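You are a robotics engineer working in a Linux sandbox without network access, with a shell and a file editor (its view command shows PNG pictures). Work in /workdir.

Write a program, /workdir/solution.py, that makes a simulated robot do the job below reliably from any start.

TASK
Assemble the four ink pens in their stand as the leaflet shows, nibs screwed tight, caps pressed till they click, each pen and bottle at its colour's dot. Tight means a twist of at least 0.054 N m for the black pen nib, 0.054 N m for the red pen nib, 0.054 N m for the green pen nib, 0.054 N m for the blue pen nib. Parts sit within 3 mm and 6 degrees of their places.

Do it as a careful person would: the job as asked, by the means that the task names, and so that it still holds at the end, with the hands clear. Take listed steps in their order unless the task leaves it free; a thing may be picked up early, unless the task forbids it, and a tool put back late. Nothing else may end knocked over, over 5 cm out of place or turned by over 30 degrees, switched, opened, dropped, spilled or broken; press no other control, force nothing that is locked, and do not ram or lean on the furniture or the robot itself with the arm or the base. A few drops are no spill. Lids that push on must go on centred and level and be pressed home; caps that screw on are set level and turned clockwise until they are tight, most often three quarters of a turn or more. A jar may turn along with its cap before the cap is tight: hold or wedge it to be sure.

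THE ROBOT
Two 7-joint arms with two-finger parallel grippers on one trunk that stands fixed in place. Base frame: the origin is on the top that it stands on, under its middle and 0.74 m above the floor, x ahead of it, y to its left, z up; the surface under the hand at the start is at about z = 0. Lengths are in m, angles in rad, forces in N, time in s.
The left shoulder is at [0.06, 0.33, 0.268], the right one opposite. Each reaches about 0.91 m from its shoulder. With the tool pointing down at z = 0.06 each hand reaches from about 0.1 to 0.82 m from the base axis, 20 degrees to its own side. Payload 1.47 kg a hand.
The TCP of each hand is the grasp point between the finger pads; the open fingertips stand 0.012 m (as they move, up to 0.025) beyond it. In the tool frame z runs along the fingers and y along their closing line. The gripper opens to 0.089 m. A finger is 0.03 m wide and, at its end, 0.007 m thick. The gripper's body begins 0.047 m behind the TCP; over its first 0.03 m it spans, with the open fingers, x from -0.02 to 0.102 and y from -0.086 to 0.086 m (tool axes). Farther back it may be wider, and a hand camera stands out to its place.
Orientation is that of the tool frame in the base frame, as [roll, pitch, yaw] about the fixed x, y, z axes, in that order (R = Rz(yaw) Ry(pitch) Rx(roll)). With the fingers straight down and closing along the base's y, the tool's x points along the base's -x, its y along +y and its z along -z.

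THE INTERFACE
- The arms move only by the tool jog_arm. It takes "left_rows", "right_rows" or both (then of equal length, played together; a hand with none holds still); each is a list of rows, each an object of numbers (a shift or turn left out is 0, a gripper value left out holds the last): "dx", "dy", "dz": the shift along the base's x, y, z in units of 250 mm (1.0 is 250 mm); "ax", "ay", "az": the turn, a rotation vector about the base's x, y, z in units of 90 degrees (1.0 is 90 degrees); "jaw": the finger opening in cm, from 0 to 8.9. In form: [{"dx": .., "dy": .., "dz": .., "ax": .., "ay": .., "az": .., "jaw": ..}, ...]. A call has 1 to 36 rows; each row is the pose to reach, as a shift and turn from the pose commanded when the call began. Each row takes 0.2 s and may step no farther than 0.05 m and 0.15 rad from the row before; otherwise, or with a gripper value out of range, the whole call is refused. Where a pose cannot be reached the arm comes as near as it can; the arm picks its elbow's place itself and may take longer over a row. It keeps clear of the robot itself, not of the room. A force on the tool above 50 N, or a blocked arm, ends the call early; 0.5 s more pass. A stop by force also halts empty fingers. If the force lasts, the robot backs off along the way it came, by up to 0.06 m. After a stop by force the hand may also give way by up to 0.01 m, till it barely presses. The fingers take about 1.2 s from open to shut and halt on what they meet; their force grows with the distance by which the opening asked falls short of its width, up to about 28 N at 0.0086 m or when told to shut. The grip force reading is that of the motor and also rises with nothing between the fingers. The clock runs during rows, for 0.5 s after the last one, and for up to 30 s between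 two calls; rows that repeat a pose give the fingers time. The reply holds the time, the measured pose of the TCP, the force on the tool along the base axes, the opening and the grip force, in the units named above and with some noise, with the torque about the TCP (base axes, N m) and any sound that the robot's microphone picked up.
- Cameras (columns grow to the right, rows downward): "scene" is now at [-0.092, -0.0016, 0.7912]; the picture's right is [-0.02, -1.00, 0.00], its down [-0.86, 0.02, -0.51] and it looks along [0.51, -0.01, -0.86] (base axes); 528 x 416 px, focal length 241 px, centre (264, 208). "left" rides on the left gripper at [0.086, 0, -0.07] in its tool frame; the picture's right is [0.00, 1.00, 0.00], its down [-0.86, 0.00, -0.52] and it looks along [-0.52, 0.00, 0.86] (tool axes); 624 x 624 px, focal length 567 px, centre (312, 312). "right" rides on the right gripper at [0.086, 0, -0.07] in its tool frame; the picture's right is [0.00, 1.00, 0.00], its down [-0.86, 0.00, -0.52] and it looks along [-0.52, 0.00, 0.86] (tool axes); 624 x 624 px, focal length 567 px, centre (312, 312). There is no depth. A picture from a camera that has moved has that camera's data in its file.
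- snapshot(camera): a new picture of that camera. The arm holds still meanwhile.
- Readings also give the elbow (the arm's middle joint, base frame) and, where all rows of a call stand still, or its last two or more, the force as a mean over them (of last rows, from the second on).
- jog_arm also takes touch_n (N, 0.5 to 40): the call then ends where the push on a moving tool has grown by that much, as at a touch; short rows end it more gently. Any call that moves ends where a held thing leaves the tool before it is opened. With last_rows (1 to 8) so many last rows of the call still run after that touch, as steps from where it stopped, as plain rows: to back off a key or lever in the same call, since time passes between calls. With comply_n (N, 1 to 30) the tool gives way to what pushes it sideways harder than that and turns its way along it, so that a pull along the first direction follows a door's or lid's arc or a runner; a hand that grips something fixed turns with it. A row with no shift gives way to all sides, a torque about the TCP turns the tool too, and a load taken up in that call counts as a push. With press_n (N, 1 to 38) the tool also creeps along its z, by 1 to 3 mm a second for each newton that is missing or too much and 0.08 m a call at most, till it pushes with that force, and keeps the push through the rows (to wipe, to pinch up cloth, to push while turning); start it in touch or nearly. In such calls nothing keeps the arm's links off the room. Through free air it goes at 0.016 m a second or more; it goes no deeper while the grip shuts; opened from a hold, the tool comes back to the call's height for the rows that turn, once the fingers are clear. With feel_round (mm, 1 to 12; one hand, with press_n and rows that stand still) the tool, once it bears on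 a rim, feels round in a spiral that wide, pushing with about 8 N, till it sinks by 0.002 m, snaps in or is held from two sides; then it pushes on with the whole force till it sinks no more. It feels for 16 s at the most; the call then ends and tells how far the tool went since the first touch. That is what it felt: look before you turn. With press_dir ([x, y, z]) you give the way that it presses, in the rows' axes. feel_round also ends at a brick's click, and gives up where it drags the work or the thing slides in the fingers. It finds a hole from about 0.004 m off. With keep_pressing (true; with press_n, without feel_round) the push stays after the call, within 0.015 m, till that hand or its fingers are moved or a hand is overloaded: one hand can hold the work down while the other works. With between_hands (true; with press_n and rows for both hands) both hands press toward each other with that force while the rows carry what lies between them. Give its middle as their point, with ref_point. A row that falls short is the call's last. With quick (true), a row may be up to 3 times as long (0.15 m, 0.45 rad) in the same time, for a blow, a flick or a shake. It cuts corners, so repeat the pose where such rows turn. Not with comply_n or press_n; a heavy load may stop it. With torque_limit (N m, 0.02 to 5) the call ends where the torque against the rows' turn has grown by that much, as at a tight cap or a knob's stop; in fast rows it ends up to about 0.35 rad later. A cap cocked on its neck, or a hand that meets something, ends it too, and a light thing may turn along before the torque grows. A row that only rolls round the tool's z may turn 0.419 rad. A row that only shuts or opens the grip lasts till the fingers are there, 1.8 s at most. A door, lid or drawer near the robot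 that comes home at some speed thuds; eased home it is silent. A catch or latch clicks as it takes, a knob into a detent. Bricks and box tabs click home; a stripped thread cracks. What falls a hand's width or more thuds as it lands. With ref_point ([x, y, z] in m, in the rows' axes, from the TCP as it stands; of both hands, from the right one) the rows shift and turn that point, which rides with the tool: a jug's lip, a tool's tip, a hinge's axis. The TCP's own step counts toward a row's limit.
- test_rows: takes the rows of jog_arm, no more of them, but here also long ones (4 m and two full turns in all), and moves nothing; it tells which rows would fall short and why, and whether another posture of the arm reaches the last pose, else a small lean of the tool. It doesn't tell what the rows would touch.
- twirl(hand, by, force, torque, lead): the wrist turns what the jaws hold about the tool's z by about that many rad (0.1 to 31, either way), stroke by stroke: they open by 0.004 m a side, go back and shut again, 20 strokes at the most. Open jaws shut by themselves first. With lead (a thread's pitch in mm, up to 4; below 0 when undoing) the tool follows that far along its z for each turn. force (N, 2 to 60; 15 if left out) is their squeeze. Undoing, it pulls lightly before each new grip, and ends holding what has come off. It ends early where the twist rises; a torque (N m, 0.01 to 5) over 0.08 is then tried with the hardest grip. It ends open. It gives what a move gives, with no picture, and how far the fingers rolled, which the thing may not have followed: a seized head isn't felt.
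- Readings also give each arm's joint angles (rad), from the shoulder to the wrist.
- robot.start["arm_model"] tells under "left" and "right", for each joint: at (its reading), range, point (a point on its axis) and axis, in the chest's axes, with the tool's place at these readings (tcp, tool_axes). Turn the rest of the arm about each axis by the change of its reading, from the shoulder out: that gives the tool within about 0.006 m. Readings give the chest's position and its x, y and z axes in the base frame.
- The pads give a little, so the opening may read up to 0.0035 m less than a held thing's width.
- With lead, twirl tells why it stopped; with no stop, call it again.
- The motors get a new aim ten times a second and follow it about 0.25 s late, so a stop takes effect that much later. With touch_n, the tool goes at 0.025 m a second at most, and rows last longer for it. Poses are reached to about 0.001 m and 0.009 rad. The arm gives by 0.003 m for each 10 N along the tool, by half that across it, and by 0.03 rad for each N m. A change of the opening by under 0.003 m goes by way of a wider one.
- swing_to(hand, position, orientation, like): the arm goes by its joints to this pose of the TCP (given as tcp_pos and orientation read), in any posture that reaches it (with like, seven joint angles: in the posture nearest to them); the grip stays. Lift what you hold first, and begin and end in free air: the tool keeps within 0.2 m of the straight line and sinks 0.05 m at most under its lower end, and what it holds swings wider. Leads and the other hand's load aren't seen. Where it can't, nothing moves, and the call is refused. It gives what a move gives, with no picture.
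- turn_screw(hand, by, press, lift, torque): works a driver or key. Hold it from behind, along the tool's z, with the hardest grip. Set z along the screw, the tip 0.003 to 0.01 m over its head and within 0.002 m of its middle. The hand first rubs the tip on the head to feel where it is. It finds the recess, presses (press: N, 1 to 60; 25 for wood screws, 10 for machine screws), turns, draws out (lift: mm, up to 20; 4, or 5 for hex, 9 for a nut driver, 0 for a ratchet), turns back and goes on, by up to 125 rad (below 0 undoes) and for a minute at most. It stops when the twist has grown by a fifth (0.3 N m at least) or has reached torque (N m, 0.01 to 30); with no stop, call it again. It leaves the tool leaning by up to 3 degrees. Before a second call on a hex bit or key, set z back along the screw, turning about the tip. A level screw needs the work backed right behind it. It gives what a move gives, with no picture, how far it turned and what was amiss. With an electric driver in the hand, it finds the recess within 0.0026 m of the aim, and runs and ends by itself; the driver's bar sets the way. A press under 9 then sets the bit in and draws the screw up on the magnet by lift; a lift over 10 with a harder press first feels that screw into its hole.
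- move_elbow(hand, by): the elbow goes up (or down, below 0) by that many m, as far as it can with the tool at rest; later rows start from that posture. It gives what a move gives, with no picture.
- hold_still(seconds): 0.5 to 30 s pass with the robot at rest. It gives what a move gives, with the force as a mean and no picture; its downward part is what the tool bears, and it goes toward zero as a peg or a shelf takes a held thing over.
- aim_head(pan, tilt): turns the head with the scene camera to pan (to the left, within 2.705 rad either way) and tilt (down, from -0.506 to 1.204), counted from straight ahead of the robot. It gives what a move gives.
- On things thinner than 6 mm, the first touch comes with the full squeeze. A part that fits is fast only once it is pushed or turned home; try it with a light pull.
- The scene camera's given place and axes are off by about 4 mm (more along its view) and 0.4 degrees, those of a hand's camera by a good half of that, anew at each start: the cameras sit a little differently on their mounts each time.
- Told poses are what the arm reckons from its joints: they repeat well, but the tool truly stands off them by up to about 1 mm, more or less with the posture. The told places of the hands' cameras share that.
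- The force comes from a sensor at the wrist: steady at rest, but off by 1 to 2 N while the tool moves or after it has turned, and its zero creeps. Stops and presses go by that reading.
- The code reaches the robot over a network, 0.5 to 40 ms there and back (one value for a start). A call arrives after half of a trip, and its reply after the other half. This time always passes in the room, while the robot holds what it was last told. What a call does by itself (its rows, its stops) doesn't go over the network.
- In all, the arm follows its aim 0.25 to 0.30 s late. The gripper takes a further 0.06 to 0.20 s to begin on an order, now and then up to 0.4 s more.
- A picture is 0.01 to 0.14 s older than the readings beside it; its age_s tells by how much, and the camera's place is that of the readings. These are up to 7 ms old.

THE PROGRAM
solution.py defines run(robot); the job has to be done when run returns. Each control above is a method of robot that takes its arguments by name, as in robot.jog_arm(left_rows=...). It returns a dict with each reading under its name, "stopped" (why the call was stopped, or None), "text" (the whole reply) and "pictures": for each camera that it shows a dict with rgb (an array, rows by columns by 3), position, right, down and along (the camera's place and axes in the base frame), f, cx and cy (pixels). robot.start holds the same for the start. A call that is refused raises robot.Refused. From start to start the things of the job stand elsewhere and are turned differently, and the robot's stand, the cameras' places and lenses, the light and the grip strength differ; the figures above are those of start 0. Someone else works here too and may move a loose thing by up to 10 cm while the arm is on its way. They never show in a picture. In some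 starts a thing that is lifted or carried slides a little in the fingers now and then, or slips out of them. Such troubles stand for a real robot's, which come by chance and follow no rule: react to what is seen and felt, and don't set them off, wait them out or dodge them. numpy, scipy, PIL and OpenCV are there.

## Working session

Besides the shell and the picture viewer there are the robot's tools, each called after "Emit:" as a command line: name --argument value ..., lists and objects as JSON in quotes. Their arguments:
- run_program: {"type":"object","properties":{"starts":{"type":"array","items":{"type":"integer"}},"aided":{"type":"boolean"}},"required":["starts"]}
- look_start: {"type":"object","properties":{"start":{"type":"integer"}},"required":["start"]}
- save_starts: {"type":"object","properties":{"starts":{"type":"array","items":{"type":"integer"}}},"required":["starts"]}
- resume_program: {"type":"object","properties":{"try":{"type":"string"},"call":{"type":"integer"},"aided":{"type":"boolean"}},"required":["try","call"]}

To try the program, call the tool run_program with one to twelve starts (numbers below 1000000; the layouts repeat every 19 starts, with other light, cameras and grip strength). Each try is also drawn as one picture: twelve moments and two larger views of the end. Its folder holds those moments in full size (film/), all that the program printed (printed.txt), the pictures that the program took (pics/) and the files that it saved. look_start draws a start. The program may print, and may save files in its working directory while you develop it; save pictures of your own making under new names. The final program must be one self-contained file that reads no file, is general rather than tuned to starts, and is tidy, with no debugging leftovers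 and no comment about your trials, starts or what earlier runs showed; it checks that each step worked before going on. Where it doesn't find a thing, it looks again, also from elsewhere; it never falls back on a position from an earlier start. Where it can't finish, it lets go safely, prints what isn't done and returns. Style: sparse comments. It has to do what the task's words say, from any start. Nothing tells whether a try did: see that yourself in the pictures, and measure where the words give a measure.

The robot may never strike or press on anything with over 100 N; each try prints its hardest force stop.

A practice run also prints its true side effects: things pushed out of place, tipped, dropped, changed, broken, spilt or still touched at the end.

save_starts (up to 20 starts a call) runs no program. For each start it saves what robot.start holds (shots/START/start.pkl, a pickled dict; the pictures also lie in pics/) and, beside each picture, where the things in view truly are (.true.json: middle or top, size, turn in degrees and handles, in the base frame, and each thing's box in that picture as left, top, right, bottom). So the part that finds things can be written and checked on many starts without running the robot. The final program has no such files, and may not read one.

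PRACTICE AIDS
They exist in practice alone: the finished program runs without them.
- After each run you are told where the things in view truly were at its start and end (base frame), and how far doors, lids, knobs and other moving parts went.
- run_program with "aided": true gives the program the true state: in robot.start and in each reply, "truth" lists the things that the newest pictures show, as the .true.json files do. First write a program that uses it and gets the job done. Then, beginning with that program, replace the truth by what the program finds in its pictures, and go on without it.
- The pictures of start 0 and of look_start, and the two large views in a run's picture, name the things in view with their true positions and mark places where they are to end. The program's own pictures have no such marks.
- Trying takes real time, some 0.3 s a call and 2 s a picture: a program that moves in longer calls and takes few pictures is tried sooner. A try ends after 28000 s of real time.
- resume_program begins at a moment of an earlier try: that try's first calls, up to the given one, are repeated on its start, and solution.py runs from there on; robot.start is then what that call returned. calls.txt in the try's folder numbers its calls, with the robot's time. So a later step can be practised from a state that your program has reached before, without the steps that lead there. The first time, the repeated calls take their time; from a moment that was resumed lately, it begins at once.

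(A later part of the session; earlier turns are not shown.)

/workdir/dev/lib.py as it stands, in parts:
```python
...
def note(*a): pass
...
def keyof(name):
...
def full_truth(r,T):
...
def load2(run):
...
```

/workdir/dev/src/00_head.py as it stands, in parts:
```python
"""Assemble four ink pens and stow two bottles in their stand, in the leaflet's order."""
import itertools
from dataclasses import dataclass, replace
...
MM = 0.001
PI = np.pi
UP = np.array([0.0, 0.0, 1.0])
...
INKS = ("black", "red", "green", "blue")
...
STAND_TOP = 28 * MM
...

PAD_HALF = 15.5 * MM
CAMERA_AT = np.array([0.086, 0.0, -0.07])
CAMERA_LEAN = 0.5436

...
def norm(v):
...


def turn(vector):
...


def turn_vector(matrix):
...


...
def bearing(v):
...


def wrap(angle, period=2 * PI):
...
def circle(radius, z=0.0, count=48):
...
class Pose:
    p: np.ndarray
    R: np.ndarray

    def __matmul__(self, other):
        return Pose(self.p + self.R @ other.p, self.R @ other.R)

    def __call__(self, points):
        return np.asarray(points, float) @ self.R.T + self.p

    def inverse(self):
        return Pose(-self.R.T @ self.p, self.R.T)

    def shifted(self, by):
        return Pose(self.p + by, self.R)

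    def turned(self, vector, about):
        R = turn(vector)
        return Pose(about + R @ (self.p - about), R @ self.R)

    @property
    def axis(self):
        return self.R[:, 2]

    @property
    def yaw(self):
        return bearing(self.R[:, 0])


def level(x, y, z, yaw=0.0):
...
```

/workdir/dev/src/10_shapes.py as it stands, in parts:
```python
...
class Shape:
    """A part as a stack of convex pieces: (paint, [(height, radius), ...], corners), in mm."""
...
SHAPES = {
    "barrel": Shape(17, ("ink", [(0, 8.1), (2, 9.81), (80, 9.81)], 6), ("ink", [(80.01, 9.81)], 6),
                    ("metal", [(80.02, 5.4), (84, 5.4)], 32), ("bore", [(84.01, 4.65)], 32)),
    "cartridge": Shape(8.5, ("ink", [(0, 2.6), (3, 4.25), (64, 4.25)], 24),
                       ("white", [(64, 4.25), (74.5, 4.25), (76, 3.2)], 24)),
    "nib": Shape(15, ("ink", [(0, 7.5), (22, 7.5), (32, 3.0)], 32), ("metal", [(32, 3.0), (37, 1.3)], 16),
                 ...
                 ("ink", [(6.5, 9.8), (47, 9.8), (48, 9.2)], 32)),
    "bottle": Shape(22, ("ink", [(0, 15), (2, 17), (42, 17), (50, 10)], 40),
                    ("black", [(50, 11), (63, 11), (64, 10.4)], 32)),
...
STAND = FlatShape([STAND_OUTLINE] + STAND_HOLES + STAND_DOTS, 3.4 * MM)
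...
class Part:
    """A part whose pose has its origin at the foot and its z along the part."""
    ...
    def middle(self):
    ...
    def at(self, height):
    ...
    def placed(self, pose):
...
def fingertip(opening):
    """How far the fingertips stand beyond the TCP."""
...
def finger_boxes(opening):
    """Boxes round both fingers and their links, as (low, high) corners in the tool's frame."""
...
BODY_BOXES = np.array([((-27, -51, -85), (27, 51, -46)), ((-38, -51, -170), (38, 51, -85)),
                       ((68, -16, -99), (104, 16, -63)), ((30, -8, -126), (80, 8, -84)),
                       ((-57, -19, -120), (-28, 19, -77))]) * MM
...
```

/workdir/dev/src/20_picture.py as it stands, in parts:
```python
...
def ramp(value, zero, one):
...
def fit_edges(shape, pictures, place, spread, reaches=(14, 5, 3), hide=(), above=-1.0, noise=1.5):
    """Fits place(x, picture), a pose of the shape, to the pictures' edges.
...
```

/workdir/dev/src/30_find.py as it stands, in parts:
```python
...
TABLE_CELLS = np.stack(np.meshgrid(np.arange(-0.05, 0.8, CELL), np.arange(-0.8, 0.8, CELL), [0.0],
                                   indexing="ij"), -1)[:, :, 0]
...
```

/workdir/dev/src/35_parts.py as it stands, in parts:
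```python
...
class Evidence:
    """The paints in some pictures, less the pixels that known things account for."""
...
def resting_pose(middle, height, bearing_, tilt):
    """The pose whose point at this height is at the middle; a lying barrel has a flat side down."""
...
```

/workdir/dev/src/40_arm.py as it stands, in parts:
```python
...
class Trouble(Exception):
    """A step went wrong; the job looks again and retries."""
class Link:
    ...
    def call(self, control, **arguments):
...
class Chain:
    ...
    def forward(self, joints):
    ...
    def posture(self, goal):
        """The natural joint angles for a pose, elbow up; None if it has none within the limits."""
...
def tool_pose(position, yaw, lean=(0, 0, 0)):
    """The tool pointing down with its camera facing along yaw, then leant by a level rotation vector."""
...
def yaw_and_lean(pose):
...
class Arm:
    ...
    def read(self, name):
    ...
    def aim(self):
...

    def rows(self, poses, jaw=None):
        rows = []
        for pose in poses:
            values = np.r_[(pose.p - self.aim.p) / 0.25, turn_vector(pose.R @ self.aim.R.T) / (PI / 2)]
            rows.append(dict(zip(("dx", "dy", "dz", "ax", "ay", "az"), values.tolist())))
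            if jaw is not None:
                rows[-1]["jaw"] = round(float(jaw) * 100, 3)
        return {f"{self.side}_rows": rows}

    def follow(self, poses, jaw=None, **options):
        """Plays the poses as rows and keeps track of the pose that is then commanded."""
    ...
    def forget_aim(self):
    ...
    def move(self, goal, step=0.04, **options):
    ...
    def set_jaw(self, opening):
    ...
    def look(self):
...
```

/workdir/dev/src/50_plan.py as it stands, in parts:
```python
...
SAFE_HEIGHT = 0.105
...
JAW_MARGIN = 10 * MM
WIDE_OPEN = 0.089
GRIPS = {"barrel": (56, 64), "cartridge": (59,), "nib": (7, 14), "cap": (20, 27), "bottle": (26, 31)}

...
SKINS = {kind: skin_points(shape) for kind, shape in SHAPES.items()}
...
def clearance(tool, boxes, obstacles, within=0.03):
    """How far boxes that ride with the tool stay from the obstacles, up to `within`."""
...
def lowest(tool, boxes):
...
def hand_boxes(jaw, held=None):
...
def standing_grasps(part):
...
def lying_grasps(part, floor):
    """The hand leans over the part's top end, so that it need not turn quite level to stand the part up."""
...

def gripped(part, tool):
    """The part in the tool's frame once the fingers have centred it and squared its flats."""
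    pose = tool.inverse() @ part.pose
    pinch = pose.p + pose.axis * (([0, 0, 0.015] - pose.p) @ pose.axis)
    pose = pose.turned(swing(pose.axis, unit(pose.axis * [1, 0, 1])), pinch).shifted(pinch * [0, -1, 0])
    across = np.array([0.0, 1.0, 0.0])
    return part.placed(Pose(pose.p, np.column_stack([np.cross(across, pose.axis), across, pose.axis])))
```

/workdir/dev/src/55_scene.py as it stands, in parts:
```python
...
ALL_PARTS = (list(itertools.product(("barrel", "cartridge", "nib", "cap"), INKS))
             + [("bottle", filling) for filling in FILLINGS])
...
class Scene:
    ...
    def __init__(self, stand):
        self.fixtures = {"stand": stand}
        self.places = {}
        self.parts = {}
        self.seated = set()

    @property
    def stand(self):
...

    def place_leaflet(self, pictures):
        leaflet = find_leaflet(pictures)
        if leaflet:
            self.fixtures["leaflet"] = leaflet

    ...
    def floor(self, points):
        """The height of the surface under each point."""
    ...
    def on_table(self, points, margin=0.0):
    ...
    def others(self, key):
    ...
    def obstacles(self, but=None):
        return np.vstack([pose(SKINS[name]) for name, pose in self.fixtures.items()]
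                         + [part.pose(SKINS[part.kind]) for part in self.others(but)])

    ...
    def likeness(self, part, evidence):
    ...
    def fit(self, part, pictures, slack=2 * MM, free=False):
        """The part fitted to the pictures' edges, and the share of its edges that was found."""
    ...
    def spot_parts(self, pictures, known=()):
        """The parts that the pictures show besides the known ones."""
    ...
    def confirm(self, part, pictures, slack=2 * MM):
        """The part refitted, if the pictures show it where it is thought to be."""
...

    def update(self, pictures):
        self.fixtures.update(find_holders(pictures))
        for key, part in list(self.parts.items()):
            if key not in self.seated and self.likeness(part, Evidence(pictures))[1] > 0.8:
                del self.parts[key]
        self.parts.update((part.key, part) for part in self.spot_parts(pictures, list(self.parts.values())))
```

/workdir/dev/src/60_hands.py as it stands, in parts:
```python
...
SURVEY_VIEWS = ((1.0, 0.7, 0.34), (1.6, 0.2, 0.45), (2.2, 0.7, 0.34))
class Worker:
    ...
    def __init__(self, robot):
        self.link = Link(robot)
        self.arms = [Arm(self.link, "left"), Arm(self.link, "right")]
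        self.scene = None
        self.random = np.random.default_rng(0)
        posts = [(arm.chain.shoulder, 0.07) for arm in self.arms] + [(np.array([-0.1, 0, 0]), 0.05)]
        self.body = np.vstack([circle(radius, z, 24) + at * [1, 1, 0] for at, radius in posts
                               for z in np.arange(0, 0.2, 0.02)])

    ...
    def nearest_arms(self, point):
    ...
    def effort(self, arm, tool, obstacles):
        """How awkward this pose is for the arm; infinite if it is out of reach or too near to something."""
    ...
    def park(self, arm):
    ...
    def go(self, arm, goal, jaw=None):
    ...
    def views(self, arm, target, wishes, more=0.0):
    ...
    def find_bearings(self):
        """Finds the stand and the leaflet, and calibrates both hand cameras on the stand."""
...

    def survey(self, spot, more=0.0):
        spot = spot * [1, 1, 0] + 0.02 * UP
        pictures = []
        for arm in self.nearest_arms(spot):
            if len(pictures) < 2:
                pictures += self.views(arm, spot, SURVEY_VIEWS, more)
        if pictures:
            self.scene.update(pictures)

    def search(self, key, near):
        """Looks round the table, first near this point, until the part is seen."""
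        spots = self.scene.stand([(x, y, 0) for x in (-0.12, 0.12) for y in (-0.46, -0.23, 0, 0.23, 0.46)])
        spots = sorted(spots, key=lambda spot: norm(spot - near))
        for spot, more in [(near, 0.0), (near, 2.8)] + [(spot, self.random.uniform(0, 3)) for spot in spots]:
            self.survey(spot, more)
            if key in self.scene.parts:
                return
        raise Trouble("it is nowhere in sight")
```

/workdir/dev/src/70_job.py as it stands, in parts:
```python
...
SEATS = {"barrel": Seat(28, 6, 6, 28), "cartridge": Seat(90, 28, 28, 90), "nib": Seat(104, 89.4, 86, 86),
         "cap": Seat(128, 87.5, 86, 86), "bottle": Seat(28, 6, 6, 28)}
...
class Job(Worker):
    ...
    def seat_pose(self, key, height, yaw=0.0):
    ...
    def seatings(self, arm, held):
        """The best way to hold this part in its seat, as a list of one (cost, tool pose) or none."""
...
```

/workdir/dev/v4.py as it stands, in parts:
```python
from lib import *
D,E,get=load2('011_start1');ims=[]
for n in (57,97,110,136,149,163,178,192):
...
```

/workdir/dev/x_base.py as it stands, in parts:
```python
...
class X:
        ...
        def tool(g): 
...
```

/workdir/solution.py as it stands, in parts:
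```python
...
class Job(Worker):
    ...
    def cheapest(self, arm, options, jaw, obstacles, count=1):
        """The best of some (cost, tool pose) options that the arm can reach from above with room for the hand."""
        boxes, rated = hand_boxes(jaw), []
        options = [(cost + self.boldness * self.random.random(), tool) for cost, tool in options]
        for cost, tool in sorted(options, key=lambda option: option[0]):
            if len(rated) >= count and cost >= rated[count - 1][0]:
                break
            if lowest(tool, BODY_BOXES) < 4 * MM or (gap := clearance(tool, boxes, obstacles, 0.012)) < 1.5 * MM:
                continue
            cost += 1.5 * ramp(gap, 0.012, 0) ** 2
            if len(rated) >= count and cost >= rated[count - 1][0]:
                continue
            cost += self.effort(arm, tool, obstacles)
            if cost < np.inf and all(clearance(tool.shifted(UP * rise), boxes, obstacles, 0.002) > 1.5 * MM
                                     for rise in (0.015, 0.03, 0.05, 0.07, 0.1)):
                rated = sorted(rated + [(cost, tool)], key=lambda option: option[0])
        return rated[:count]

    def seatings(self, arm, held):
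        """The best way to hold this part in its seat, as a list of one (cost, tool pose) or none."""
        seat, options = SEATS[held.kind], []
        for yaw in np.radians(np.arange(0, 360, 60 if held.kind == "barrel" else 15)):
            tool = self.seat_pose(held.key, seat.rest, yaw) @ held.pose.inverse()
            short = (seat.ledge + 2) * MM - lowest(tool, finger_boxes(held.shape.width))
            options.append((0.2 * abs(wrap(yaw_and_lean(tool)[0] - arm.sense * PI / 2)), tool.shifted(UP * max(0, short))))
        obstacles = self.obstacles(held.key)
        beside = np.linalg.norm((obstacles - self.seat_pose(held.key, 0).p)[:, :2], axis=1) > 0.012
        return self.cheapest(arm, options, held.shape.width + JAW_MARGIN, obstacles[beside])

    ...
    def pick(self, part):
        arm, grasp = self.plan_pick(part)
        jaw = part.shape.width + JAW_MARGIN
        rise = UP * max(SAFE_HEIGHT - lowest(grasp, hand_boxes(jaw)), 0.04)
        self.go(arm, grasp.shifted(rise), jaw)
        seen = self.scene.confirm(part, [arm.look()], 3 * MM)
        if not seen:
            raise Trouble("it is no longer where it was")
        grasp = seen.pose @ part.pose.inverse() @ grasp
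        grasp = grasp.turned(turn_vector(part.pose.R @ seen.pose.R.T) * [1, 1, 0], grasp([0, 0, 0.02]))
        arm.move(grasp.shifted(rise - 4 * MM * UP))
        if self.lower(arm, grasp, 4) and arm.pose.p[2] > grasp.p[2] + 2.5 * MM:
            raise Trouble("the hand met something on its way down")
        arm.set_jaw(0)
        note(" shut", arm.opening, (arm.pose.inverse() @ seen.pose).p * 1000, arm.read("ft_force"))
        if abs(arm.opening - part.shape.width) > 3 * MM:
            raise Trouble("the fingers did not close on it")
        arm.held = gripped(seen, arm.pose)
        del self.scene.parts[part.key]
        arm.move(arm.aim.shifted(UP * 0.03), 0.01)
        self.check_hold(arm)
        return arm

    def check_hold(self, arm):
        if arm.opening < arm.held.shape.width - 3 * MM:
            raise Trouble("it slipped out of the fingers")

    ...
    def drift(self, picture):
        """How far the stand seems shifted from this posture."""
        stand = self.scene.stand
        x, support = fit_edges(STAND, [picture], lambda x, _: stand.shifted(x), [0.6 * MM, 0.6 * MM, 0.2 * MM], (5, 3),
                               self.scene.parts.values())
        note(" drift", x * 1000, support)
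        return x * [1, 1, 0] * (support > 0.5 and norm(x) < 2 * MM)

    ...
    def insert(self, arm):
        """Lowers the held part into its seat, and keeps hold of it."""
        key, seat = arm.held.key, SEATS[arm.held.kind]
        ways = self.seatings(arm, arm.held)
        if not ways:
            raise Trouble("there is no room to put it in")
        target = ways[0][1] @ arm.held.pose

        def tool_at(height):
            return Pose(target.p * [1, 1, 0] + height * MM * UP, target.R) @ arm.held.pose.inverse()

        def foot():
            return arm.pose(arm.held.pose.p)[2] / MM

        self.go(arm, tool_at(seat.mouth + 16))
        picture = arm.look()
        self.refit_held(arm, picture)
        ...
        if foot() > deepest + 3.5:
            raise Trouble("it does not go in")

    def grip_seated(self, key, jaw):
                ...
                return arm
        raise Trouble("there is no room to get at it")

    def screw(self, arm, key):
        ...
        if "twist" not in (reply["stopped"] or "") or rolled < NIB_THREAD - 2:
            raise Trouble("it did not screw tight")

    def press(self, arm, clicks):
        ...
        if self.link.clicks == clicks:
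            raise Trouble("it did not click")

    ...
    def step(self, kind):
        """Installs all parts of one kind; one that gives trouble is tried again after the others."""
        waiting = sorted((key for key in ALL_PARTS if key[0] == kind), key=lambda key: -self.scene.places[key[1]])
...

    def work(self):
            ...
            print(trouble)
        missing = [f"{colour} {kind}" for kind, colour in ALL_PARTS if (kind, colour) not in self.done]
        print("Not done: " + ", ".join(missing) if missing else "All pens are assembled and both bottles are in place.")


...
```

```bash
cd /workdir/dev && cat > t9.py <<'EOF'
from lib import *
D,E,get=load2('011_start1')
class R: start=D['start']
job=Job(R); p=get(206); S=job.scene=p.scene
print(job.arms[0].chain.limits.T)
print(S.stand.inverse()(S.fixtures['leaflet'].p))
for st in range(19):
    T=full_truth('start%d'%st,{})
    print(st,[(n,t['tilt']) for n,t in T.items() if keyof(n) and t['tilt']>5],end='; ')
print()
base=dict(S.fixtures)
for sy in (-0.18,-0.03,0.12):
    sh=np.array([0,sy-base['stand'].p[1],0]); S.fixtures={k:v.shifted(sh) for k,v in base.items()}
    for kind in ('nib','cap','cartridge','barrel'):
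      for col in ('black','blue') if kind=='nib' else ('red',):
        order=list(SEATS); S.parts={(k,c):Part(k,c,job.seat_pose((k,c),SEATS[k].home)) for k in order[:order.index(kind)+1] for c in INKS}
        part=Part(kind,col,resting_pose(np.array([0.3,-0.3,SHAPES[kind].width/2]),0.01,0,PI/2))
        G=list(lying_grasps(part,0)); o=[]
        for arm in job.arms:
            o.append(arm.side)
            for i in (0,2,4,6,8,10):
                w=job.seatings(arm,gripped(part,G[i][1]))
                o.append('%.1f@%d'%(w[0][0],np.degrees(bearing(w[0][1].axis))) if w else '-')
        print(sy,kind,col,*o)
EOF
time python3 t9.py
```

```text
[[-3.05 -2.02 -3.05 -0.05 -3.05 -1.66 -3.05]
 [ 3.05  2.06  3.05  3.16  3.05  3.11  3.05]]
[ 0.17 -0.13 -0.03]
0 [('black pen cap', 90)]; 1 []; 2 []; 3 []; 4 []; 5 [('blue pen nib', 90)]; 6 [('blue pen cap', 90)]; 7 []; 8 [('black pen nib', 90)]; 9 []; 10 [('black pen nib', 108), ('red pen cap', 90)]; 11 []; 12 []; 13 [('green pen cap', 90)]; 14 [('green pen nib', 108)]; 15 [('black pen nib', 90)]; 16 []; 17 [('black pen nib', 90)]; 18 []; 
-0.18 nib black left 0.1@-119 0.1@-59 0.0@-89 0.4@-149 0.3@15 0.2@30 right 0.6@-29 0.6@0 0.0@90 0.1@-89 0.0@-89 0.0@-89
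-0.18 nib blue left - 0.2@-29 0.0@-89 - 0.4@-29 0.4@-14 right 0.1@75 0.3@75 0.1@90 0.7@90 0.5@135 0.2@-149
-0.18 cap red left 0.4@0 0.4@-14 0.1@-89 0.3@0 0.3@0 0.3@15 right 2.0@-89 0.6@-14 0.1@90 1.0@-89 0.3@-89 0.1@-89
-0.18 cartridge red left 0.6@0 0.2@-134 0.0@-89 0.5@0 0.3@0 0.1@75 right 1.2@-44 0.3@90 0.0@90 0.6@-134 0.0@-89 0.0@-89
-0.18 barrel red left - 0.4@0 0.3@0 - 0.3@0 0.3@0 right - 1.1@0 0.9@-179 - 1.5@0 0.3@-179
-0.03 nib black left 0.1@-104 0.2@-89 0.0@-89 0.2@30 0.2@30 0.2@30 right 0.2@30 0.5@15 0.0@90 0.3@-14 0.0@-89 0.0@-89
-0.03 nib blue left 1.0@15 0.4@0 0.0@-89 0.8@15 0.1@75 0.0@90 right 0.1@105 0.2@90 0.0@90 0.3@-29 0.2@-29 0.2@-149
-0.03 cap red left 0.5@15 0.5@-14 0.1@-89 0.3@15 0.3@15 0.3@15 right 0.5@-14 0.5@15 0.1@90 0.3@-14 0.3@-89 0.1@-89
-0.03 cartridge red left 0.4@-89 0.3@-89 0.0@-89 0.2@30 0.2@45 0.0@90 right 0.6@-29 0.3@90 0.0@90 0.2@-29 0.0@-89 0.0@-89
-0.03 barrel red left - 0.6@0 0.4@0 - 0.4@0 0.3@0 right - 0.6@0 0.4@0 - 0.5@0 0.3@-179
0.12 nib black left 0.0@-89 0.3@-89 0.0@-89 0.5@-149 0.2@30 0.2@150 right - 0.3@15 0.0@90 - 0.4@15 0.1@-59
0.12 nib blue left 0.6@30 0.6@-14 0.0@-89 0.1@90 0.0@90 0.0@90 right 0.2@120 0.1@60 0.0@90 0.3@-14 0.2@-29 0.2@-149
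0.12 cap red left 1.0@-89 0.5@-89 0.1@-89 1.6@-89 0.3@15 0.3@165 right 0.4@0 0.4@0 0.1@90 0.3@0 0.3@0 0.1@-89
0.12 cartridge red left 0.2@-89 0.3@-89 0.0@-89 0.6@45 0.2@45 0.0@90 right 1.0@45 0.2@135 0.0@90 1.7@45 0.3@0 0.0@-89
0.12 barrel red left - 0.5@0 0.8@-179 - 1.0@0 0.3@-179 right - 0.4@0 0.3@0 - 0.3@0 0.3@-179
real	0m6.671s
user	0m6.450s
sys	0m0.213s
```

```bash
cd /workdir/dev && cat > t10.py <<'EOF'
from lib import *
D,E,get=load2('011_start1')
class R: start=D['start']
job=Job(R); arm=job.arms[1]
for n,c,k,r in D['hist']:
    if r.get('stopped') and 'blocked' in r['stopped']:
        side='right' if 'right' in r['stopped'] else 'left'; arm=job.arms[side=='right']
        j=np.array(r[side+'_joint angles']); tool,pts,_=arm.chain.forward(j)
        print(n,side,j,'tool',tool.p,tool.axis,'cam',tool(CAMERA_AT)); print(pts)
print(D['hist'][166][3]['text'])
EOF
python3 t10.py; sed -n 150,400p ../runs/011_start1/log.txt | cut -c1-150 | grep -v spotted | head -40; ls ../runs/011_start1; cat ../runs/011_start1/printed.txt | tail -5
```

```text
214 right [ 1.26 -1.24  0.03  2.87 -0.09  1.64 -0.84] tool [ 0.12 -0.21  0.22] [ 0.08 -0.15 -0.99] cam [ 0.07 -0.13  0.27]
[[ 0.06 -0.33  0.27]
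 [ 0.06 -0.33  0.27]
 [-0.03 -0.59  0.36]
 [-0.02 -0.58  0.41]
 [ 0.08 -0.25  0.47]
 [ 0.08 -0.25  0.47]
 [ 0.11 -0.19  0.37]]
t: 368.5
left_tcp_pos: [0.3301, 0.3901, 0.3305]
left_orientation: [-3.14, 0.004, -1.241]
left_ft_force: [-0.3, 0.7, 0.3]
left_mean force: [-0.24, 0.61, 0.24]
left_ft_torque: [-0.09, -0.03, 0.0]
left_opening: 0.0887
left_finger_force: 0.0
left_joint angles: [0.038, -0.709, -0.171, 2.34, -0.115, 1.501, -1.326]
left_elbow: [-0.091, 0.3451, 0.5239]
right_tcp_pos: [0.3062, -0.0009, 0.1161]
right_orientation: [3.129, 0.002, -0.74]
right_ft_force: [-0.4, 0.1, 0.2]
right_mean force: [-0.41, 0.11, 0.35]
right_ft_torque: [-0.01, -0.07, -0.02]
right_opening: 0.0232
right_finger_force: 0.1
right_joint angles: [0.386, -0.017, 0.541, 2.407, 0.017, 0.763, 1.655]
right_elbow: [0.087, -0.29, 0.562]
chest position: [-0.0002, -0.0, 0.2681]
chest axes: [[1.0, 0.0, 0.0], [0.0, 1.0, 0.0], [0.0, 0.0, 1.0]]
head pan, tilt: [-0.117, 1.042]
fingers rolled: 18.151
strokes: 8
stopped: the twist at the wrist rose to the torque asked for
 220  598.0 no view right [ 0.18 -0.32  0.02] 4.400
 224  608.1 no view right [ 0.19 -0.31  0.02] 1.846
 232  621.3   elbow {'hand': 'right', 'by': 0.03301305950093525} [-0.953, -0.44, -0.433, 2.424, -0.073, 1.239, 0.801]
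 239  634.6 TROUBLE (nib blue) there is no room to grasp it
 241  637.3 INSTALL (nib blue) 2
 247  647.5 TROUBLE (nib blue) there is no room to grasp it
 249  650.3 INSTALL (nib blue) 3
 252  660.2   elbow {'hand': 'left', 'by': 0.03156577599534621} [1.616, -0.82, 0.173, 2.717, -0.033, 1.218, -1.663]
 271  687.5   elbow {'hand': 'left', 'by': 0.05963204975045944} [0.133, -0.717, -0.236, 2.337, -0.155, 1.511, -1.278]
 293  729.6   elbow {'hand': 'right', 'by': 0.025072047780125062} [-0.183, -0.492, -0.393, 2.175, -0.18, 1.428, -1.744]
 302  745.4   elbow {'hand': 'right', 'by': 0.030365935710759795} [1.122, -1.208, 0.101, 2.845, -0.026, 1.6, -0.913]
 303  745.4 no view right [ 0.19 -0.31  0.02] 1.830
 307  753.5   elbow {'hand': 'right', 'by': 0.03947903327670432} [-0.286, -0.473, -0.312, 2.175, -0.141, 1.422, -1.785]
 320  772.8  plans [(np.float64(0.55), 'right', 1.92, 0.52)]
 322  778.5   confirm blue-nib@[135.1  18.9   7.5] t90 [0.02 0.01 0.  ] 0.000 1.000 0.000
 322  778.5 TROUBLE (nib blue) it is no longer where it was
 324  781.0 INSTALL (nib blue) 4
 332  797.1 view: the left arm did not arrive (None)
 336  804.1   elbow {'hand': 'left', 'by': 0.02684815868165613} [1.129, -0.599, 0.243, 2.222, -0.187, 1.401, 1.288]
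 341  812.0   elbow {'hand': 'left', 'by': 0.08217434303098137} [0.188, -0.73, -0.272, 2.339, -0.182, 1.517, -1.243]
 371  869.4 no view right [ 0.19 -0.31  0.02] 3.324
 378  883.4   elbow {'hand': 'left', 'by': 0.06548921192215928} [-0.496, -1.157, -0.112, 2.452, 0.248, 1.864, -1.576]
 381  887.0   elbow {'hand': 'left', 'by': 0.04333846391120394} [-0.201, -0.75, 0.251, 2.639, 0.091, 1.375, -0.559]
 401  923.2   elbow {'hand': 'right', 'by': 0.03634454149568267} [-0.953, -0.881, -0.15, 2.403, 0.187, 1.456, -1.093]
 410  933.4 TROUBLE (nib blue) it is nowhere in sight
 412  935.7 INSTALL (nib blue) 5
 415  945.2   elbow {'hand': 'left', 'by': 0.030512181944228833} [1.524, -0.747, 0.272, 2.669, 0.035, 1.178, -1.763]
 428  964.6   elbow {'hand': 'left', 'by': 0.06573218813964671} [0.105, -0.716, -0.218, 2.339, -0.141, 1.508, -1.29]
 430  970.2   elbow {'hand': 'right', 'by': 0.06251655945692447} [-0.105, -0.229, 0.995, 2.155, 0.227, 1.278, 0.077]
 433  974.2   elbow {'hand': 'right', 'by': 0.0787357009674643} [0.96, -0.784, 0.185, 2.358, -0.161, 1.372, 1.021]
 438  982.1   elbow {'hand': 'right', 'by': 0.09022579134465641} [-0.18, -0.49, -0.393, 2.173, -0.182, 1.429, -1.745]
 442  988.7   elbow {'hand': 'left', 'by': 0.030098776757346124} [0.756, -1.063, 0.168, 2.496, -0.007, 1.396, 0.48]
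 447  996.0   elbow {'hand': 'left', 'by': 0.03489255969951055} [0.084, -0.712, -0.202, 2.339, -0.134, 1.506, -1.302]
 453 1005.0 TROUBLE (nib blue) there is no room to grasp it
 455 1007.6 INSTALL (nib blue) 6
 456 1010.4 view: the right arm did not arrive (None)
 458 1012.0 no view right [ 0.2  -0.35  0.02] 1.600
 464 1024.0   elbow {'hand': 'right', 'by': 0.040654948277637604} [-0.321, -0.892, 0.126, 2.091, -0.119, 2.218, 2.48]
 467 1028.3   elbow {'hand': 'right', 'by': 0.10427497837783706} [-0.955, -1.143, -0.15, 2.824, -0.007, 1.543, 0.986]
 470 1033.2 no view right [ 0.19 -0.31  0.02] 4.203
calls.txt
data.pkl
film
film.png
log.txt
pics
printed.txt
solution.py
blue nib: it is no longer where it was
blue nib: it is nowhere in sight
blue nib: there is no room to grasp it
blue nib: it is no longer where it was
Not done: blue nib, black cap, red cap, green cap, blue cap, sepia bottle, white bottle
```

```bash
cd /workdir/dev && cp src/70_job.py old_70_job_v1.txt && cat > src/70_job.py <<'EOF'
# ---------------------------------------------------------------- the job

@dataclass(frozen=True)
class Seat:
    """Heights in mm at which a part's foot enters, comes to rest and ends, and that the fingers must stay above."""
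    mouth: float
    rest: float
    home: float
    ledge: float


SEATS = {"barrel": Seat(28, 6, 6, 28), "cartridge": Seat(90, 28, 28, 90), "nib": Seat(104, 89.4, 86, 86),
         "cap": Seat(128, 87.5, 86, 86), "bottle": Seat(28, 6, 6, 28)}
SEAT_VIEWS = ((1.0, 0.95, 0.2), (2.4, 0.8, 0.2))
NIB_TORQUE = 0.1
NIB_LEAD = 1.1
LEAST_THREAD = 3 * PI
ROUNDS, ATTEMPTS = 3, 4


class Job(Worker):
    def __init__(self, robot):
        super().__init__(robot)
        self.rolled = {}
        self.fastened = set()
        self.boldness = 0.0

    def seat_pose(self, key, height, yaw=0.0):
        stand = self.scene.stand
        return level(*stand([0, self.scene.places[key[1]], 0])[:2], height * MM, stand.yaw + yaw)

    def as_seated(self, key):
        seat = SEATS[key[0]]
        return Part(*key, self.seat_pose(key, seat.home if key in self.fastened else seat.rest))

    def in_seat(self, part):
        due = self.as_seated(part.key)
        aside, above = norm((part.middle - due.middle)[:2]), part.middle[2] - due.middle[2]
        return aside < 4 * MM and -6 * MM < above < 2.5 * MM and part.pose.axis[2] > 0.99

    def cheapest(self, arm, options, jaw, obstacles, count=1):
        """The best of some (cost, tool pose) options that the arm can reach from above with room for the hand."""
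        boxes, rated = hand_boxes(jaw), []
        options = [(cost + self.boldness * self.random.random(), tool) for cost, tool in options]
        for cost, tool in sorted(options, key=lambda option: option[0]):
            if len(rated) >= count and cost >= rated[count - 1][0]:
                break
            if lowest(tool, BODY_BOXES) < 4 * MM or (gap := clearance(tool, boxes, obstacles, 0.012)) < 1.5 * MM:
                continue
            cost += 1.5 * ramp(gap, 0.012, 0) ** 2
            if len(rated) >= count and cost >= rated[count - 1][0]:
                continue
            cost += self.effort(arm, tool, obstacles)
            if cost < np.inf and all(clearance(tool.shifted(UP * rise), boxes, obstacles, 0.002) > 1.5 * MM
                                     for rise in (0.015, 0.03, 0.05, 0.07, 0.1)):
                rated = sorted(rated + [(cost, tool)], key=lambda option: option[0])
        return rated[:count]

    def seatings(self, arm, held):
        """The best way to hold this part in its seat, as a list of one (cost, tool pose) or none."""
        seat, options = SEATS[held.kind], []
        for yaw in np.radians(np.arange(0, 360, 60 if held.kind == "barrel" else 15)):
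            tool = self.seat_pose(held.key, seat.rest, yaw) @ held.pose.inverse()
            short = (seat.ledge + 2) * MM - lowest(tool, finger_boxes(held.shape.width))
            cost = 0.2 * abs(wrap(yaw_and_lean(tool)[0] - arm.sense * PI / 2))
            options.append((cost, tool.shifted(UP * max(0, short))))
        obstacles = self.obstacles(held.key)
        beside = np.linalg.norm((obstacles - self.seat_pose(held.key, 0).p)[:, :2], axis=1) > 0.012
        return self.cheapest(arm, options, held.shape.width + JAW_MARGIN, obstacles[beside])

    def plan_pick(self, part):
        """The arm, the grasp and the opening with which the part can be both taken and put in its seat."""
        grasps = list(standing_grasps(part) if part.upright else lying_grasps(part, self.scene.floor(part.middle)[0]))
        arms = self.nearest_arms(0.7 * part.middle + 0.3 * self.seat_pose(part.key, 0).p)
        for jaw in part.shape.width + np.array([1, 0.5]) * JAW_MARGIN:
            plans = []
            for rank, arm in enumerate(arms):
                for cost, tool in self.cheapest(arm, grasps, jaw, self.obstacles(part.key), 5):
                    if not any(plan[0] < cost + rank + 0.5 for plan in plans):
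                        plans += [(cost + rank + more, arm, tool) for more, _ in self.seatings(arm, gripped(part, tool))]
                if any(plan[0] < 1.5 for plan in plans):
                    break
            if plans:
                note(" plans", *[(c, a.side, yaw_and_lean(t)[0], norm(yaw_and_lean(t)[1])) for c, a, t in plans], jaw)
                return *min(plans, key=lambda plan: plan[0])[1:], jaw
        raise Trouble("there is no room to grasp it")

    def pick(self, part):
        arm, grasp, jaw = self.plan_pick(part)
        top = part.pose(SKINS[part.kind])[:, 2].max()
        rise = UP * (max(SAFE_HEIGHT, top + 0.015) - lowest(grasp, hand_boxes(jaw)))
        self.go(arm, grasp.shifted(rise), jaw)
        seen = self.scene.confirm(part, [arm.look()], 3 * MM)
        if not seen:
            raise Trouble("it is no longer where it was")
        grasp = seen.pose @ part.pose.inverse() @ grasp
        grasp = grasp.turned(turn_vector(part.pose.R @ seen.pose.R.T) * [1, 1, 0], grasp([0, 0, 0.02]))
        arm.move(grasp.shifted(rise - 4 * MM * UP))
        arm.move(grasp, 5 * MM, touch_n=4)
        if arm.pose.p[2] > grasp.p[2] + 2.5 * MM:
            raise Trouble("the hand met something on its way down")
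        arm.set_jaw(0)
        note(" shut", arm.opening * 1000, (arm.pose.inverse() @ seen.pose).p * 1000, arm.read("ft_force"))
        if abs(arm.opening - part.shape.width) > 3 * MM:
            raise Trouble("the fingers did not close on it")
        arm.held = gripped(seen, arm.pose, arm.opening)
        self.scene.take(part.key)
        arm.move(arm.aim.shifted(UP * 0.03), 0.01)
        self.check_hold(arm)

    def check_hold(self, arm):
        if not arm.holds:
            raise Trouble("it slipped out of the fingers")

    def refit_held(self, arm, picture):
        """Measures how the part sits in the fingers, and tells whether it has slid."""
        def place(x, _=None):
            return arm.pose @ held.pose.turned([0, x[3], 0], PINCH).shifted(x[:3])

        self.check_hold(arm)
        held = arm.held
        still, firm = fit_edges(held.shape, [picture], place, [MM, 0.6 * MM, 0.3 * MM, 0.012], (8, 4, 3))
        slid, loose = fit_edges(held.shape, [picture], place, [3 * MM, 0.6 * MM, 4 * MM, 0.08], (24, 10, 4, 3))
        note(" in hand", still * 1000, firm, slid * 1000, loose)
        arm.held = held.placed(arm.pose.inverse() @ place(slid if loose > firm + 0.08 else still))
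        return loose > firm + 0.08

    def drift(self, picture):
        """How far the stand seems shifted from this posture."""
        stand = self.scene.stand
        x, support = fit_edges(STAND, [picture], lambda x, _: stand.shifted(x), np.array([0.6, 0.6, 0.2]) * MM,
                               (5, 3), self.scene.parts.values())
        note(" drift", x * 1000, support)
        return x * [1, 1, 0] * (support > 0.5 and norm(x) < 2 * MM)

    def line_up(self, arm):
        """Brings the held part over its seat, and returns the pose that it is to have there."""
        for _ in range(3):
            ways = self.seatings(arm, arm.held)
            if not ways:
                raise Trouble("there is no room to put it in")
            target = ways[0][1] @ arm.held.pose
            self.go(arm, ways[0][1].shifted(UP * ((SEATS[arm.held.kind].mouth + 16) * MM - target.p[2])))
            picture = arm.look()
            if not self.refit_held(arm, picture):
                break
        return target.shifted(self.drift(picture))

    def insert(self, arm):
        """Lowers the held part into its seat, and keeps hold of it."""
        def tool_at(height):
            return target.shifted(UP * (height * MM - target.p[2])) @ arm.held.pose.inverse()

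        def is_down():
            self.check_hold(arm)
            note(" lowered", arm.pose(arm.held.pose.p)[2] / MM, deepest, arm.read("ft_force"))
            return arm.pose(arm.held.pose.p)[2] / MM < deepest + 4.5

        seat, target = SEATS[arm.held.kind], self.line_up(arm)
        deepest = max(seat.rest - 1.5, seat.ledge + 1.5 - lowest(tool_at(0), finger_boxes(arm.opening)) / MM)
        arm.move(tool_at(seat.mouth + 8))
        for force in (4, 9):
            arm.move(tool_at(deepest), 3 * MM, touch_n=force)
            if is_down():
                return
        arm.follow([arm.aim] * 3, press_n=8, feel_round=4, press_dir=[0, 0, -1])
        note(" felt")
        if not is_down():
            raise Trouble("it does not go in")

    def put_in(self, arm):
        key, clicks = arm.held.key, self.link.clicks
        self.insert(arm)
        plumb = arm.pose.axis[2] < -np.cos(0.035) and norm(arm.held.pose.p[:2]) < 2 * MM
        if key[0] == "cap":
            self.press(arm, key, clicks, (11, 15) if plumb else ())
        self.scene.put(self.as_seated(key))
        arm.held = None
        if key[0] == "nib" and plumb:
            self.screw(arm, key)
        self.let_go(arm, self.scene.parts[key])
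        self.inspect(key, [arm.look()])

    def let_go(self, arm, part):
        arm.set_jaw(part.shape.width + JAW_MARGIN)
        self.lift(arm, part.pose(SKINS[part.kind])[:, 2].max() + 0.02)

    def lift(self, arm, height):
        rise = height - lowest(arm.aim, hand_boxes(arm.opening, arm.held))
        if rise > 0:
            arm.move(arm.aim.shifted(UP * rise), 0.015)

    def inspect(self, key, pictures):
        """Checks that the part is in its seat, from the side too if these pictures leave a doubt."""
        due = self.as_seated(key)
        seen = pictures and self.scene.confirm_seated(due, pictures)
        if not seen or not self.in_seat(seen):
            pictures = self.look_at(due.at(due.shape.length), SEAT_VIEWS)
            seen = pictures and self.scene.confirm_seated(due, pictures, (SEATS[key[0]].mouth + 2) * MM)
        if not seen:
            raise Trouble("it is not in its seat")
        self.scene.put(seen)
        if not self.in_seat(seen):
            raise Trouble("it sits too high or askew")

    def reach_seated(self, key, height, jaw):
        """Lowers an upright hand over a seated part, until its fingertips are at this height on the part."""
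        part = self.as_seated(key)
        for arm in sorted(self.arms, key=lambda arm: arm.parked):
            options = [(0.2 * abs(turned), tool_pose(part.at(height + fingertip(jaw)), arm.sense * PI / 2 + turned))
                       for turned in np.radians(np.arange(-180, 180, 15))]
            for _, tool in self.cheapest(arm, options, jaw, self.obstacles(key)):
                self.go(arm, tool.shifted(UP * (part.shape.length - height + 0.025)), part.shape.width + JAW_MARGIN)
                seen = self.scene.confirm_seated(part, [arm.look()])
                if not seen or not self.in_seat(seen):
                    raise Trouble("it is not in its seat")
                tool = tool.shifted((seen.at(height) - part.at(height)) * [1, 1, 0])
                arm.set_jaw(jaw)
                arm.move(tool.shifted(UP * (part.shape.length - height + 0.012)))
                arm.move(tool, 4 * MM, touch_n=4)
                if arm.pose.p[2] > tool.p[2] + 5 * MM:
                    raise Trouble("the hand met something on its way down")
                return arm
        raise Trouble("there is no room to get at it")

    def twirl(self, arm, angle):
        reply = self.link.call("twirl", hand=arm.side, by=angle, lead=float(np.sign(angle) * NIB_LEAD),
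                               torque=NIB_TORQUE if angle > 0 else 2 * NIB_TORQUE)
        arm.forget_aim()
        note(" twirl", angle, reply.get("fingers rolled"), reply["stopped"])
        return abs(float(reply.get("fingers rolled", 0))), "twist" in (reply["stopped"] or "")

    def screw(self, arm, key):
        """Turns the nib until the twist is reached. One that binds early is cocked, and is undone again."""
        rolled, tight = self.twirl(arm, 28)
        rolled += self.rolled.pop(key, 0.0)
        if not tight:
            self.rolled[key] = rolled
            raise Trouble("it did not screw tight")
        if rolled < LEAST_THREAD:
            self.twirl(arm, -rolled - 1)
            raise Trouble("its thread binds")
        self.fastened.add(key)

    def press(self, arm, key, clicks, forces):
        """Presses harder and harder until a click is heard beyond this count."""
        for force in forces:
            if self.link.clicks == clicks:
                arm.follow([arm.aim] * 3, press_n=force, press_dir=[0, 0, -1])
                note(" press", force, self.link.clicks - clicks, arm.pose.p * 1000)
        if self.link.clicks > clicks:
            self.fastened.add(key)

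    def fasten(self, key):
        """Screws on a nib or presses home a cap that rests loose on its pen."""
        shape, clicks = SHAPES[key[0]], self.link.clicks
        if key[0] == "nib":
            arm = self.reach_seated(key, GRIPS["nib"][0] * MM, shape.width + JAW_MARGIN)
            self.screw(arm, key)
            self.let_go(arm, self.scene.parts[key])
        else:
            arm = self.reach_seated(key, shape.length, 0)
            self.press(arm, key, clicks, (12, 18, 26))
            self.lift(arm, self.as_seated(key).at(shape.length)[2] + 0.02)
            arm.set_jaw(shape.width + JAW_MARGIN)
            if key not in self.fastened:
                raise Trouble("it did not click")
        self.inspect(key, [arm.look()])

    def find(self, key):
        scene, due = self.scene, self.as_seated(key)
        side = 1 if key[0] in ("barrel", "cartridge") else -1
        near = scene.lost[key].middle if key in scene.lost else scene.stand([0, 0.3 * side, 0])
        if norm((near - due.middle)[:2]) < 0.03:
            with contextlib.suppress(Trouble):
                self.inspect(key, [])
        if key not in scene.parts:
            self.search(key, near)

    def advance(self, key):
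        """Does the next thing that the part needs."""
        part, carriers = self.scene.parts.get(key), [arm for arm in self.arms if arm.held]
        note("ADVANCE", key, part, len(carriers))
        if carriers:
            self.put_in(carriers[0])
        elif not part:
            self.find(key)
        elif not self.in_seat(part):
            self.pick(part)
        elif key[0] in ("nib", "cap") and key not in self.fastened:
            self.fasten(key)
        else:
            self.scene.seated.add(key)

    def recover(self, key):
        """Lifts the hand clear. Unless the part is still in the fingers, it has to be found anew."""
        for arm in self.arms:
            if arm.held and not arm.holds:
                part, arm.held = arm.held, None
                self.scene.put(part.placed(level(*arm.pose(part.middle)[:2], 0)))
            if not arm.parked:
                if not arm.held and arm.read("finger_force") > 2:
                    arm.set_jaw(min(arm.opening + JAW_MARGIN, WIDE_OPEN))
                self.lift(arm, 0.15)
        self.scene.lose(key)

    def set_down(self, arm):
        """Puts the held part on the nearest free spot of the table."""
        spots = TABLE_CELLS[::20, ::20].reshape(-1, 3)
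        obstacles, held = self.obstacles(), arm.held
        free = np.array([np.linalg.norm((obstacles - spot)[:, :2], axis=1).min() > 0.06 for spot in spots])
        offset = arm.pose(held.middle) * [1, 1, 0] + UP * (lowest(arm.pose, hand_boxes(arm.opening, held)) + MM)
        options = [(3 * norm(spot - offset), arm.pose.shifted(spot - offset).turned(UP * yaw, spot))
                   for spot in spots[free & self.scene.on_table(spots, -0.1)] for yaw in np.arange(8) * PI / 4]
        for _, tool in self.cheapest(arm, options, held.shape.width + JAW_MARGIN, obstacles):
            self.go(arm, tool.shifted(UP * SAFE_HEIGHT))
            arm.move(tool, 4 * MM, touch_n=4)
            part, arm.held = held.placed(arm.pose @ held.pose), None
            self.scene.put(part)
            self.let_go(arm, part)
            return
        raise Trouble("there is no free spot to set it down on")

    def install(self, key, round_):
        """Works on the part until it is done or has given too much trouble. Ends with empty hands."""
        for attempt in range(ATTEMPTS + 2):
            self.boldness = 0.4 * (max(0, attempt - 1) + round_)
            try:
                while attempt < ATTEMPTS and key not in self.scene.seated:
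                    self.advance(key)
                for arm in self.arms:
                    if arm.held:
                        self.set_down(arm)
                        self.scene.lose(key)
                return
            except Trouble as trouble:
                print(f"{key[1]} {key[0]}: {trouble}")
                note("TROUBLE", key, trouble)
                self.recover(key)
        raise Trouble(f"the {key[1]} {key[0]} cannot be put down")

    def step(self, kind):
        """Installs all parts of one kind; one that gives trouble is tried again after the others."""
        keys = sorted((key for key in ALL_PARTS if key[0] == kind), key=lambda key: -self.scene.places[key[1]])
        for round_, key in itertools.product(range(ROUNDS), keys):
            self.install(key, round_)
        return self.scene.seated.issuperset(keys)

    def work(self):
        try:
            self.find_bearings()
            all(self.step(kind) for kind in SEATS)
            for arm in self.arms:
                self.park(arm)
        except Trouble as trouble:
            print(trouble)
        done = self.scene.seated if self.scene else ()
        missing = [f"{colour} {kind}" for kind, colour in ALL_PARTS if (kind, colour) not in done]
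        print("Not done: " + ", ".join(missing) if missing else "The pens are assembled and the bottles are in place.")


def run(robot):
    Job(robot).work()
EOF
python3 - <<'EOF'
import re
def sub(f,a,b):
    s=open(f).read(); assert s.count(a)==1,(f,a,s.count(a)); open(f,'w').write(s.replace(a,b))
sub('src/00_head.py','import itertools','import contextlib\nimport itertools')
sub('src/00_head.py','PAD_HALF = 15.5 * MM\n','PAD_HALF = 15.5 * MM\nPINCH = np.array([0.0, 0.0, 0.015])\n')
sub('src/10_shapes.py','"bottle": Shape(22,','"bottle": Shape(34,')
sub('src/40_arm.py','''    def rows(self''','''    @property
    def holds(self):
        return self.opening > self.held.shape.width - 3.5 * MM

    def rows(self''')
sub('src/50_plan.py','''def gripped(part, tool):
    """The part in the tool's frame once the fingers have centred it and squared its flats."""
    pose = tool.inverse() @ part.pose
    pinch = pose.p + pose.axis * (([0, 0, 0.015] - pose.p) @ pose.axis)''','''def gripped(part, tool, opening=0.0):
    """The part in the tool's frame once the fingers have centred it; the opening tells flats from corners."""
    pose = tool.inverse() @ part.pose
    pinch = pose.p + pose.axis * ((PINCH - pose.p) @ pose.axis)''')
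sub('src/50_plan.py','''    across = np.array([0.0, 1.0, 0.0])
''','''    across = turn(pose.axis * PI / 6 * (opening > part.shape.width + 1.5 * MM))[:, 1]
''')
sub('src/55_scene.py','''        self.parts = {}
        self.seated = set()
''','''        self.parts = {}
        self.lost = {}
        self.seated = set()
''')
sub('src/55_scene.py','''    def place_leaflet(''','''    def put(self, part):
        self.lost.pop(part.key, None)
        self.parts[part.key] = part

    def take(self, key):
        del self.parts[key]

    def lose(self, key):
        """The part has to be seen again; until then the hands keep clear of its last place."""
        if key in self.parts:
            self.lost[key] = self.parts.pop(key)

    def place_leaflet(''')
sub('src/55_scene.py','''+ [part.pose(SKINS[part.kind]) for part in self.others(but)])''','''+ [part.pose(SKINS[part.kind]) for key, part in (self.parts | self.lost).items() if key != but])''')
sub('src/55_scene.py','''                del self.parts[key]
        self.parts.update((part.key, part) for part in self.spot_parts(pictures, list(self.parts.values())))
''','''                self.lose(key)
        for part in self.spot_parts(pictures, list(self.parts.values())):
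            self.put(part)
''')
sub('src/55_scene.py','''    def update(self''','''    def confirm_seated(self, part, pictures, highest=0.0):
        """The part refitted, if the pictures show it in this seat, or perched over it up to that height."""
        def place(x, _=None):
            return start.turned([x[3], x[4], 0], start.p).shifted(x[:3])

        fits, lean = [], 0.04 if len(pictures) > 1 else 0.006
        for rise in np.arange(0, max(highest - part.pose.p[2], MM), 4 * MM):
            start = part.pose.shifted(UP * rise)
            x, support = fit_edges(part.shape, pictures, place, [0.7 * MM, 0.7 * MM, 1.5 * MM, lean, lean], (10, 4, 3),
                                   self.others(part.key), STAND_TOP + MM)
            fits.append((support - 0.1 * (rise > 0), part.placed(place(x))))
        support, fitted = max(fits, key=lambda fit: fit[0])
        score = self.likeness(fitted, Evidence(pictures))[0]
        note("  seated?", part, (fitted.middle - part.middle) * 1000, fitted.pose.axis * 1000, score, support, len(pictures))
        return fitted if support > 0.6 and (score > 0.2 or part.kind == "cartridge") else None

    def update(self''')
sub('src/60_hands.py','''        posts = [(arm.chain.shoulder, 0.07) for arm in self.arms] + [(np.array([-0.1, 0, 0]), 0.05)]
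        self.body = np.vstack([circle(radius, z, 24) + at * [1, 1, 0] for at, radius in posts
                               for z in np.arange(0, 0.2, 0.02)])''','''        posts = [(arm.chain.shoulder, 0.07) for arm in self.arms] + [(np.array([-0.1, 0, 0]), 0.05)]
        self.body = np.vstack([circle(radius, z, 24) + at * [1, 1, 0] for at, radius in posts
                               for z in np.arange(0, 0.35, 0.02)])''')
sub('src/60_hands.py','''    def survey(self, spot, more=0.0):
        spot = spot * [1, 1, 0] + 0.02 * UP
        pictures = []
        for arm in self.nearest_arms(spot):
            if len(pictures) < 2:
                pictures += self.views(arm, spot, SURVEY_VIEWS, more)
        if pictures:
            self.scene.update(pictures)
''','''    def look_at(self, target, wishes, more=0.0):
        pictures = []
        for arm in self.nearest_arms(target):
            if len(pictures) < 2:
                pictures += self.views(arm, target, wishes, more)
        return pictures
''')
sub('src/60_hands.py','''            self.survey(spot, more)
            if key''','''            if pictures := self.look_at(spot * [1, 1, 0] + 0.02 * UP, SURVEY_VIEWS, more):
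                self.scene.update(pictures)
            if key''')
EOF
cat > ed.py <<'EOF'
def sub(f,a,b):
    f='/workdir/dev/src/'+[n for n in __import__('os').listdir('/workdir/dev/src') if n.startswith(f)][0] if len(f)==2 else f
    s=open(f).read(); assert s.count(a)==1,(f,a,s.count(a)); open(f,'w').write(s.replace(a,b))
EOF
cat > t11.py <<'EOF'
from lib import *
import lib
D,E,get=load2('011_start1')
lib.note=lambda *a: print(*[x if not isinstance(x,Part) else x.key for x in a])
for n in E:
    if E[n]['held']:
        p=get(n); arm=types.SimpleNamespace(pose=p.T,held=p.held,holds=True)
        print(n,p.held.key,end=''); Job.refit_held(types.SimpleNamespace(check_hold=lambda a:0),arm,p)
for n,k in ((62,('barrel','black')),(76,('barrel','red')),(115,('cartridge','black')),(141,('cartridge','green')),(154,('cartridge','blue')),(170,('nib','black')),(198,('nib','green')),(102,('cartridge','blue')),(154,('nib','blue')),(198,('cap','green'))):
    p=get(n);S=p.scene; due=Part(*k,level(*S.stand([0,S.places[k[1]],0])[:2],SEATS[k[0]].home*MM,S.stand.yaw)); print(n,end='');S.confirm_seated(due,[p])
EOF
python3 t11.py
```

```text
57 ('barrel', 'black') in hand [-1.05  0.03 -0.18  1.05] 0.9045237898826599 [-0.73  0.06 -0.48 -1.68] 0.9108666777610779
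70 ('barrel', 'red') in hand [-0.57  0.06 -0.12 -1.45] 0.9202898740768433 [-0.4   0.07 -0.27 -2.79] 0.9202898740768433
84 ('barrel', 'green') in hand [-0.56  0.15 -0.08  2.96] 0.784217119216919 [ 0.3  -0.25 -0.86  1.07] 0.7354685664176941
97 ('barrel', 'blue') in hand [-1.48 -0.07 -0.27 26.29] 0.7536622881889343 [-0.46  0.07 -1.58 21.09] 0.9125138521194458
110 ('cartridge', 'black') in hand [-1.15 -0.02 -0.11  2.16] 0.8104935884475708 [ 0.56  0.05 -2.1  -6.05] 0.9133419990539551
123 ('cartridge', 'red') in hand [-0.18 -0.13 -0.05  2.4 ] 0.839605987071991 [ 1.08 -0.14 -1.37 -5.41] 0.8650445938110352
136 ('cartridge', 'green') in hand [-0.64 -0.34 -0.12  3.14] 0.8241908550262451 [ 0.4  -0.39 -1.2  21.78] 0.8964805603027344
149 ('cartridge', 'blue') in hand [-1.09 -0.03 -0.14  3.88] 0.8651108145713806 [ -0.63  -0.44  -0.76 -36.34] 0.9155786037445068
163 ('nib', 'black') in hand [-1.74 -0.35 -0.07 -8.93] 0.6376570463180542 [-1.41 -0.51 -1.37 46.29] 0.7832047939300537
178 ('nib', 'red') in hand [-1.38 -0.29 -0.16  0.71] 0.5558500289916992 [  0.88  -0.27  -2.38 -47.43] 0.6619718074798584
192 ('nib', 'green') in hand [-0.23 -0.18  0.01 -3.71] 0.6447626352310181 [  2.45  -0.35  -3.   -40.72] 0.8104304075241089
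206 ('nib', 'blue') in hand [ 0.23 -0.3   0.08 -2.55] 0.7857142686843872 [  0.67  -0.31  -0.43 -36.18] 0.8571428656578064
62  seated? ('barrel', 'black') [ 0.31 -0.25  0.29] [ -3.22   1.04 999.99] 0.8040771308467406 0.9377793669700623 1
76  seated? ('barrel', 'red') [-0.39  0.15  0.46] [ -4.     1.83 999.99] 0.8299450103309057 0.9511584043502808 1
115  seated? ('cartridge', 'black') [-0.42 -0.3  -0.04] [  -1.88   -0.95 1000.  ] 0.1971057960988689 0.9467006325721741 1
141  seated? ('cartridge', 'green') [-0.16 -0.2   0.3 ] [  -0.75   -0.44 1000.  ] 0.02896125555050016 0.8753424286842346 1
154  seated? ('cartridge', 'blue') [-0.68 -0.24  0.12] [  -2.9    -0.68 1000.  ] -0.014433620298861532 0.9033122062683105 1
170  seated? ('nib', 'black') [-0.03 -0.27 -0.98] [   1.38   -1.07 1000.  ] 0.6185073879272166 0.8799999952316284 1
198  seated? ('nib', 'green') [-0.35 -0.3  -0.68] [   0.23   -2.14 1000.  ] 0.6066484457846537 0.9071635007858276 1
102  seated? ('cartridge', 'blue') [-0.42 -0.49 -1.78] [  -1.62   -2.11 1000.  ] 0.17588082483748402 0.48807141184806824 1
154  seated? ('nib', 'blue') [1.81 0.28 0.81] [   1.88    0.47 1000.  ] -0.1418074948674122 0.37908968329429626 1
198  seated? ('cap', 'green') [ 0.86  0.42 -0.24] [   0.51    0.1  1000.  ] 0.28836618299069616 0.21362897753715515 1
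```

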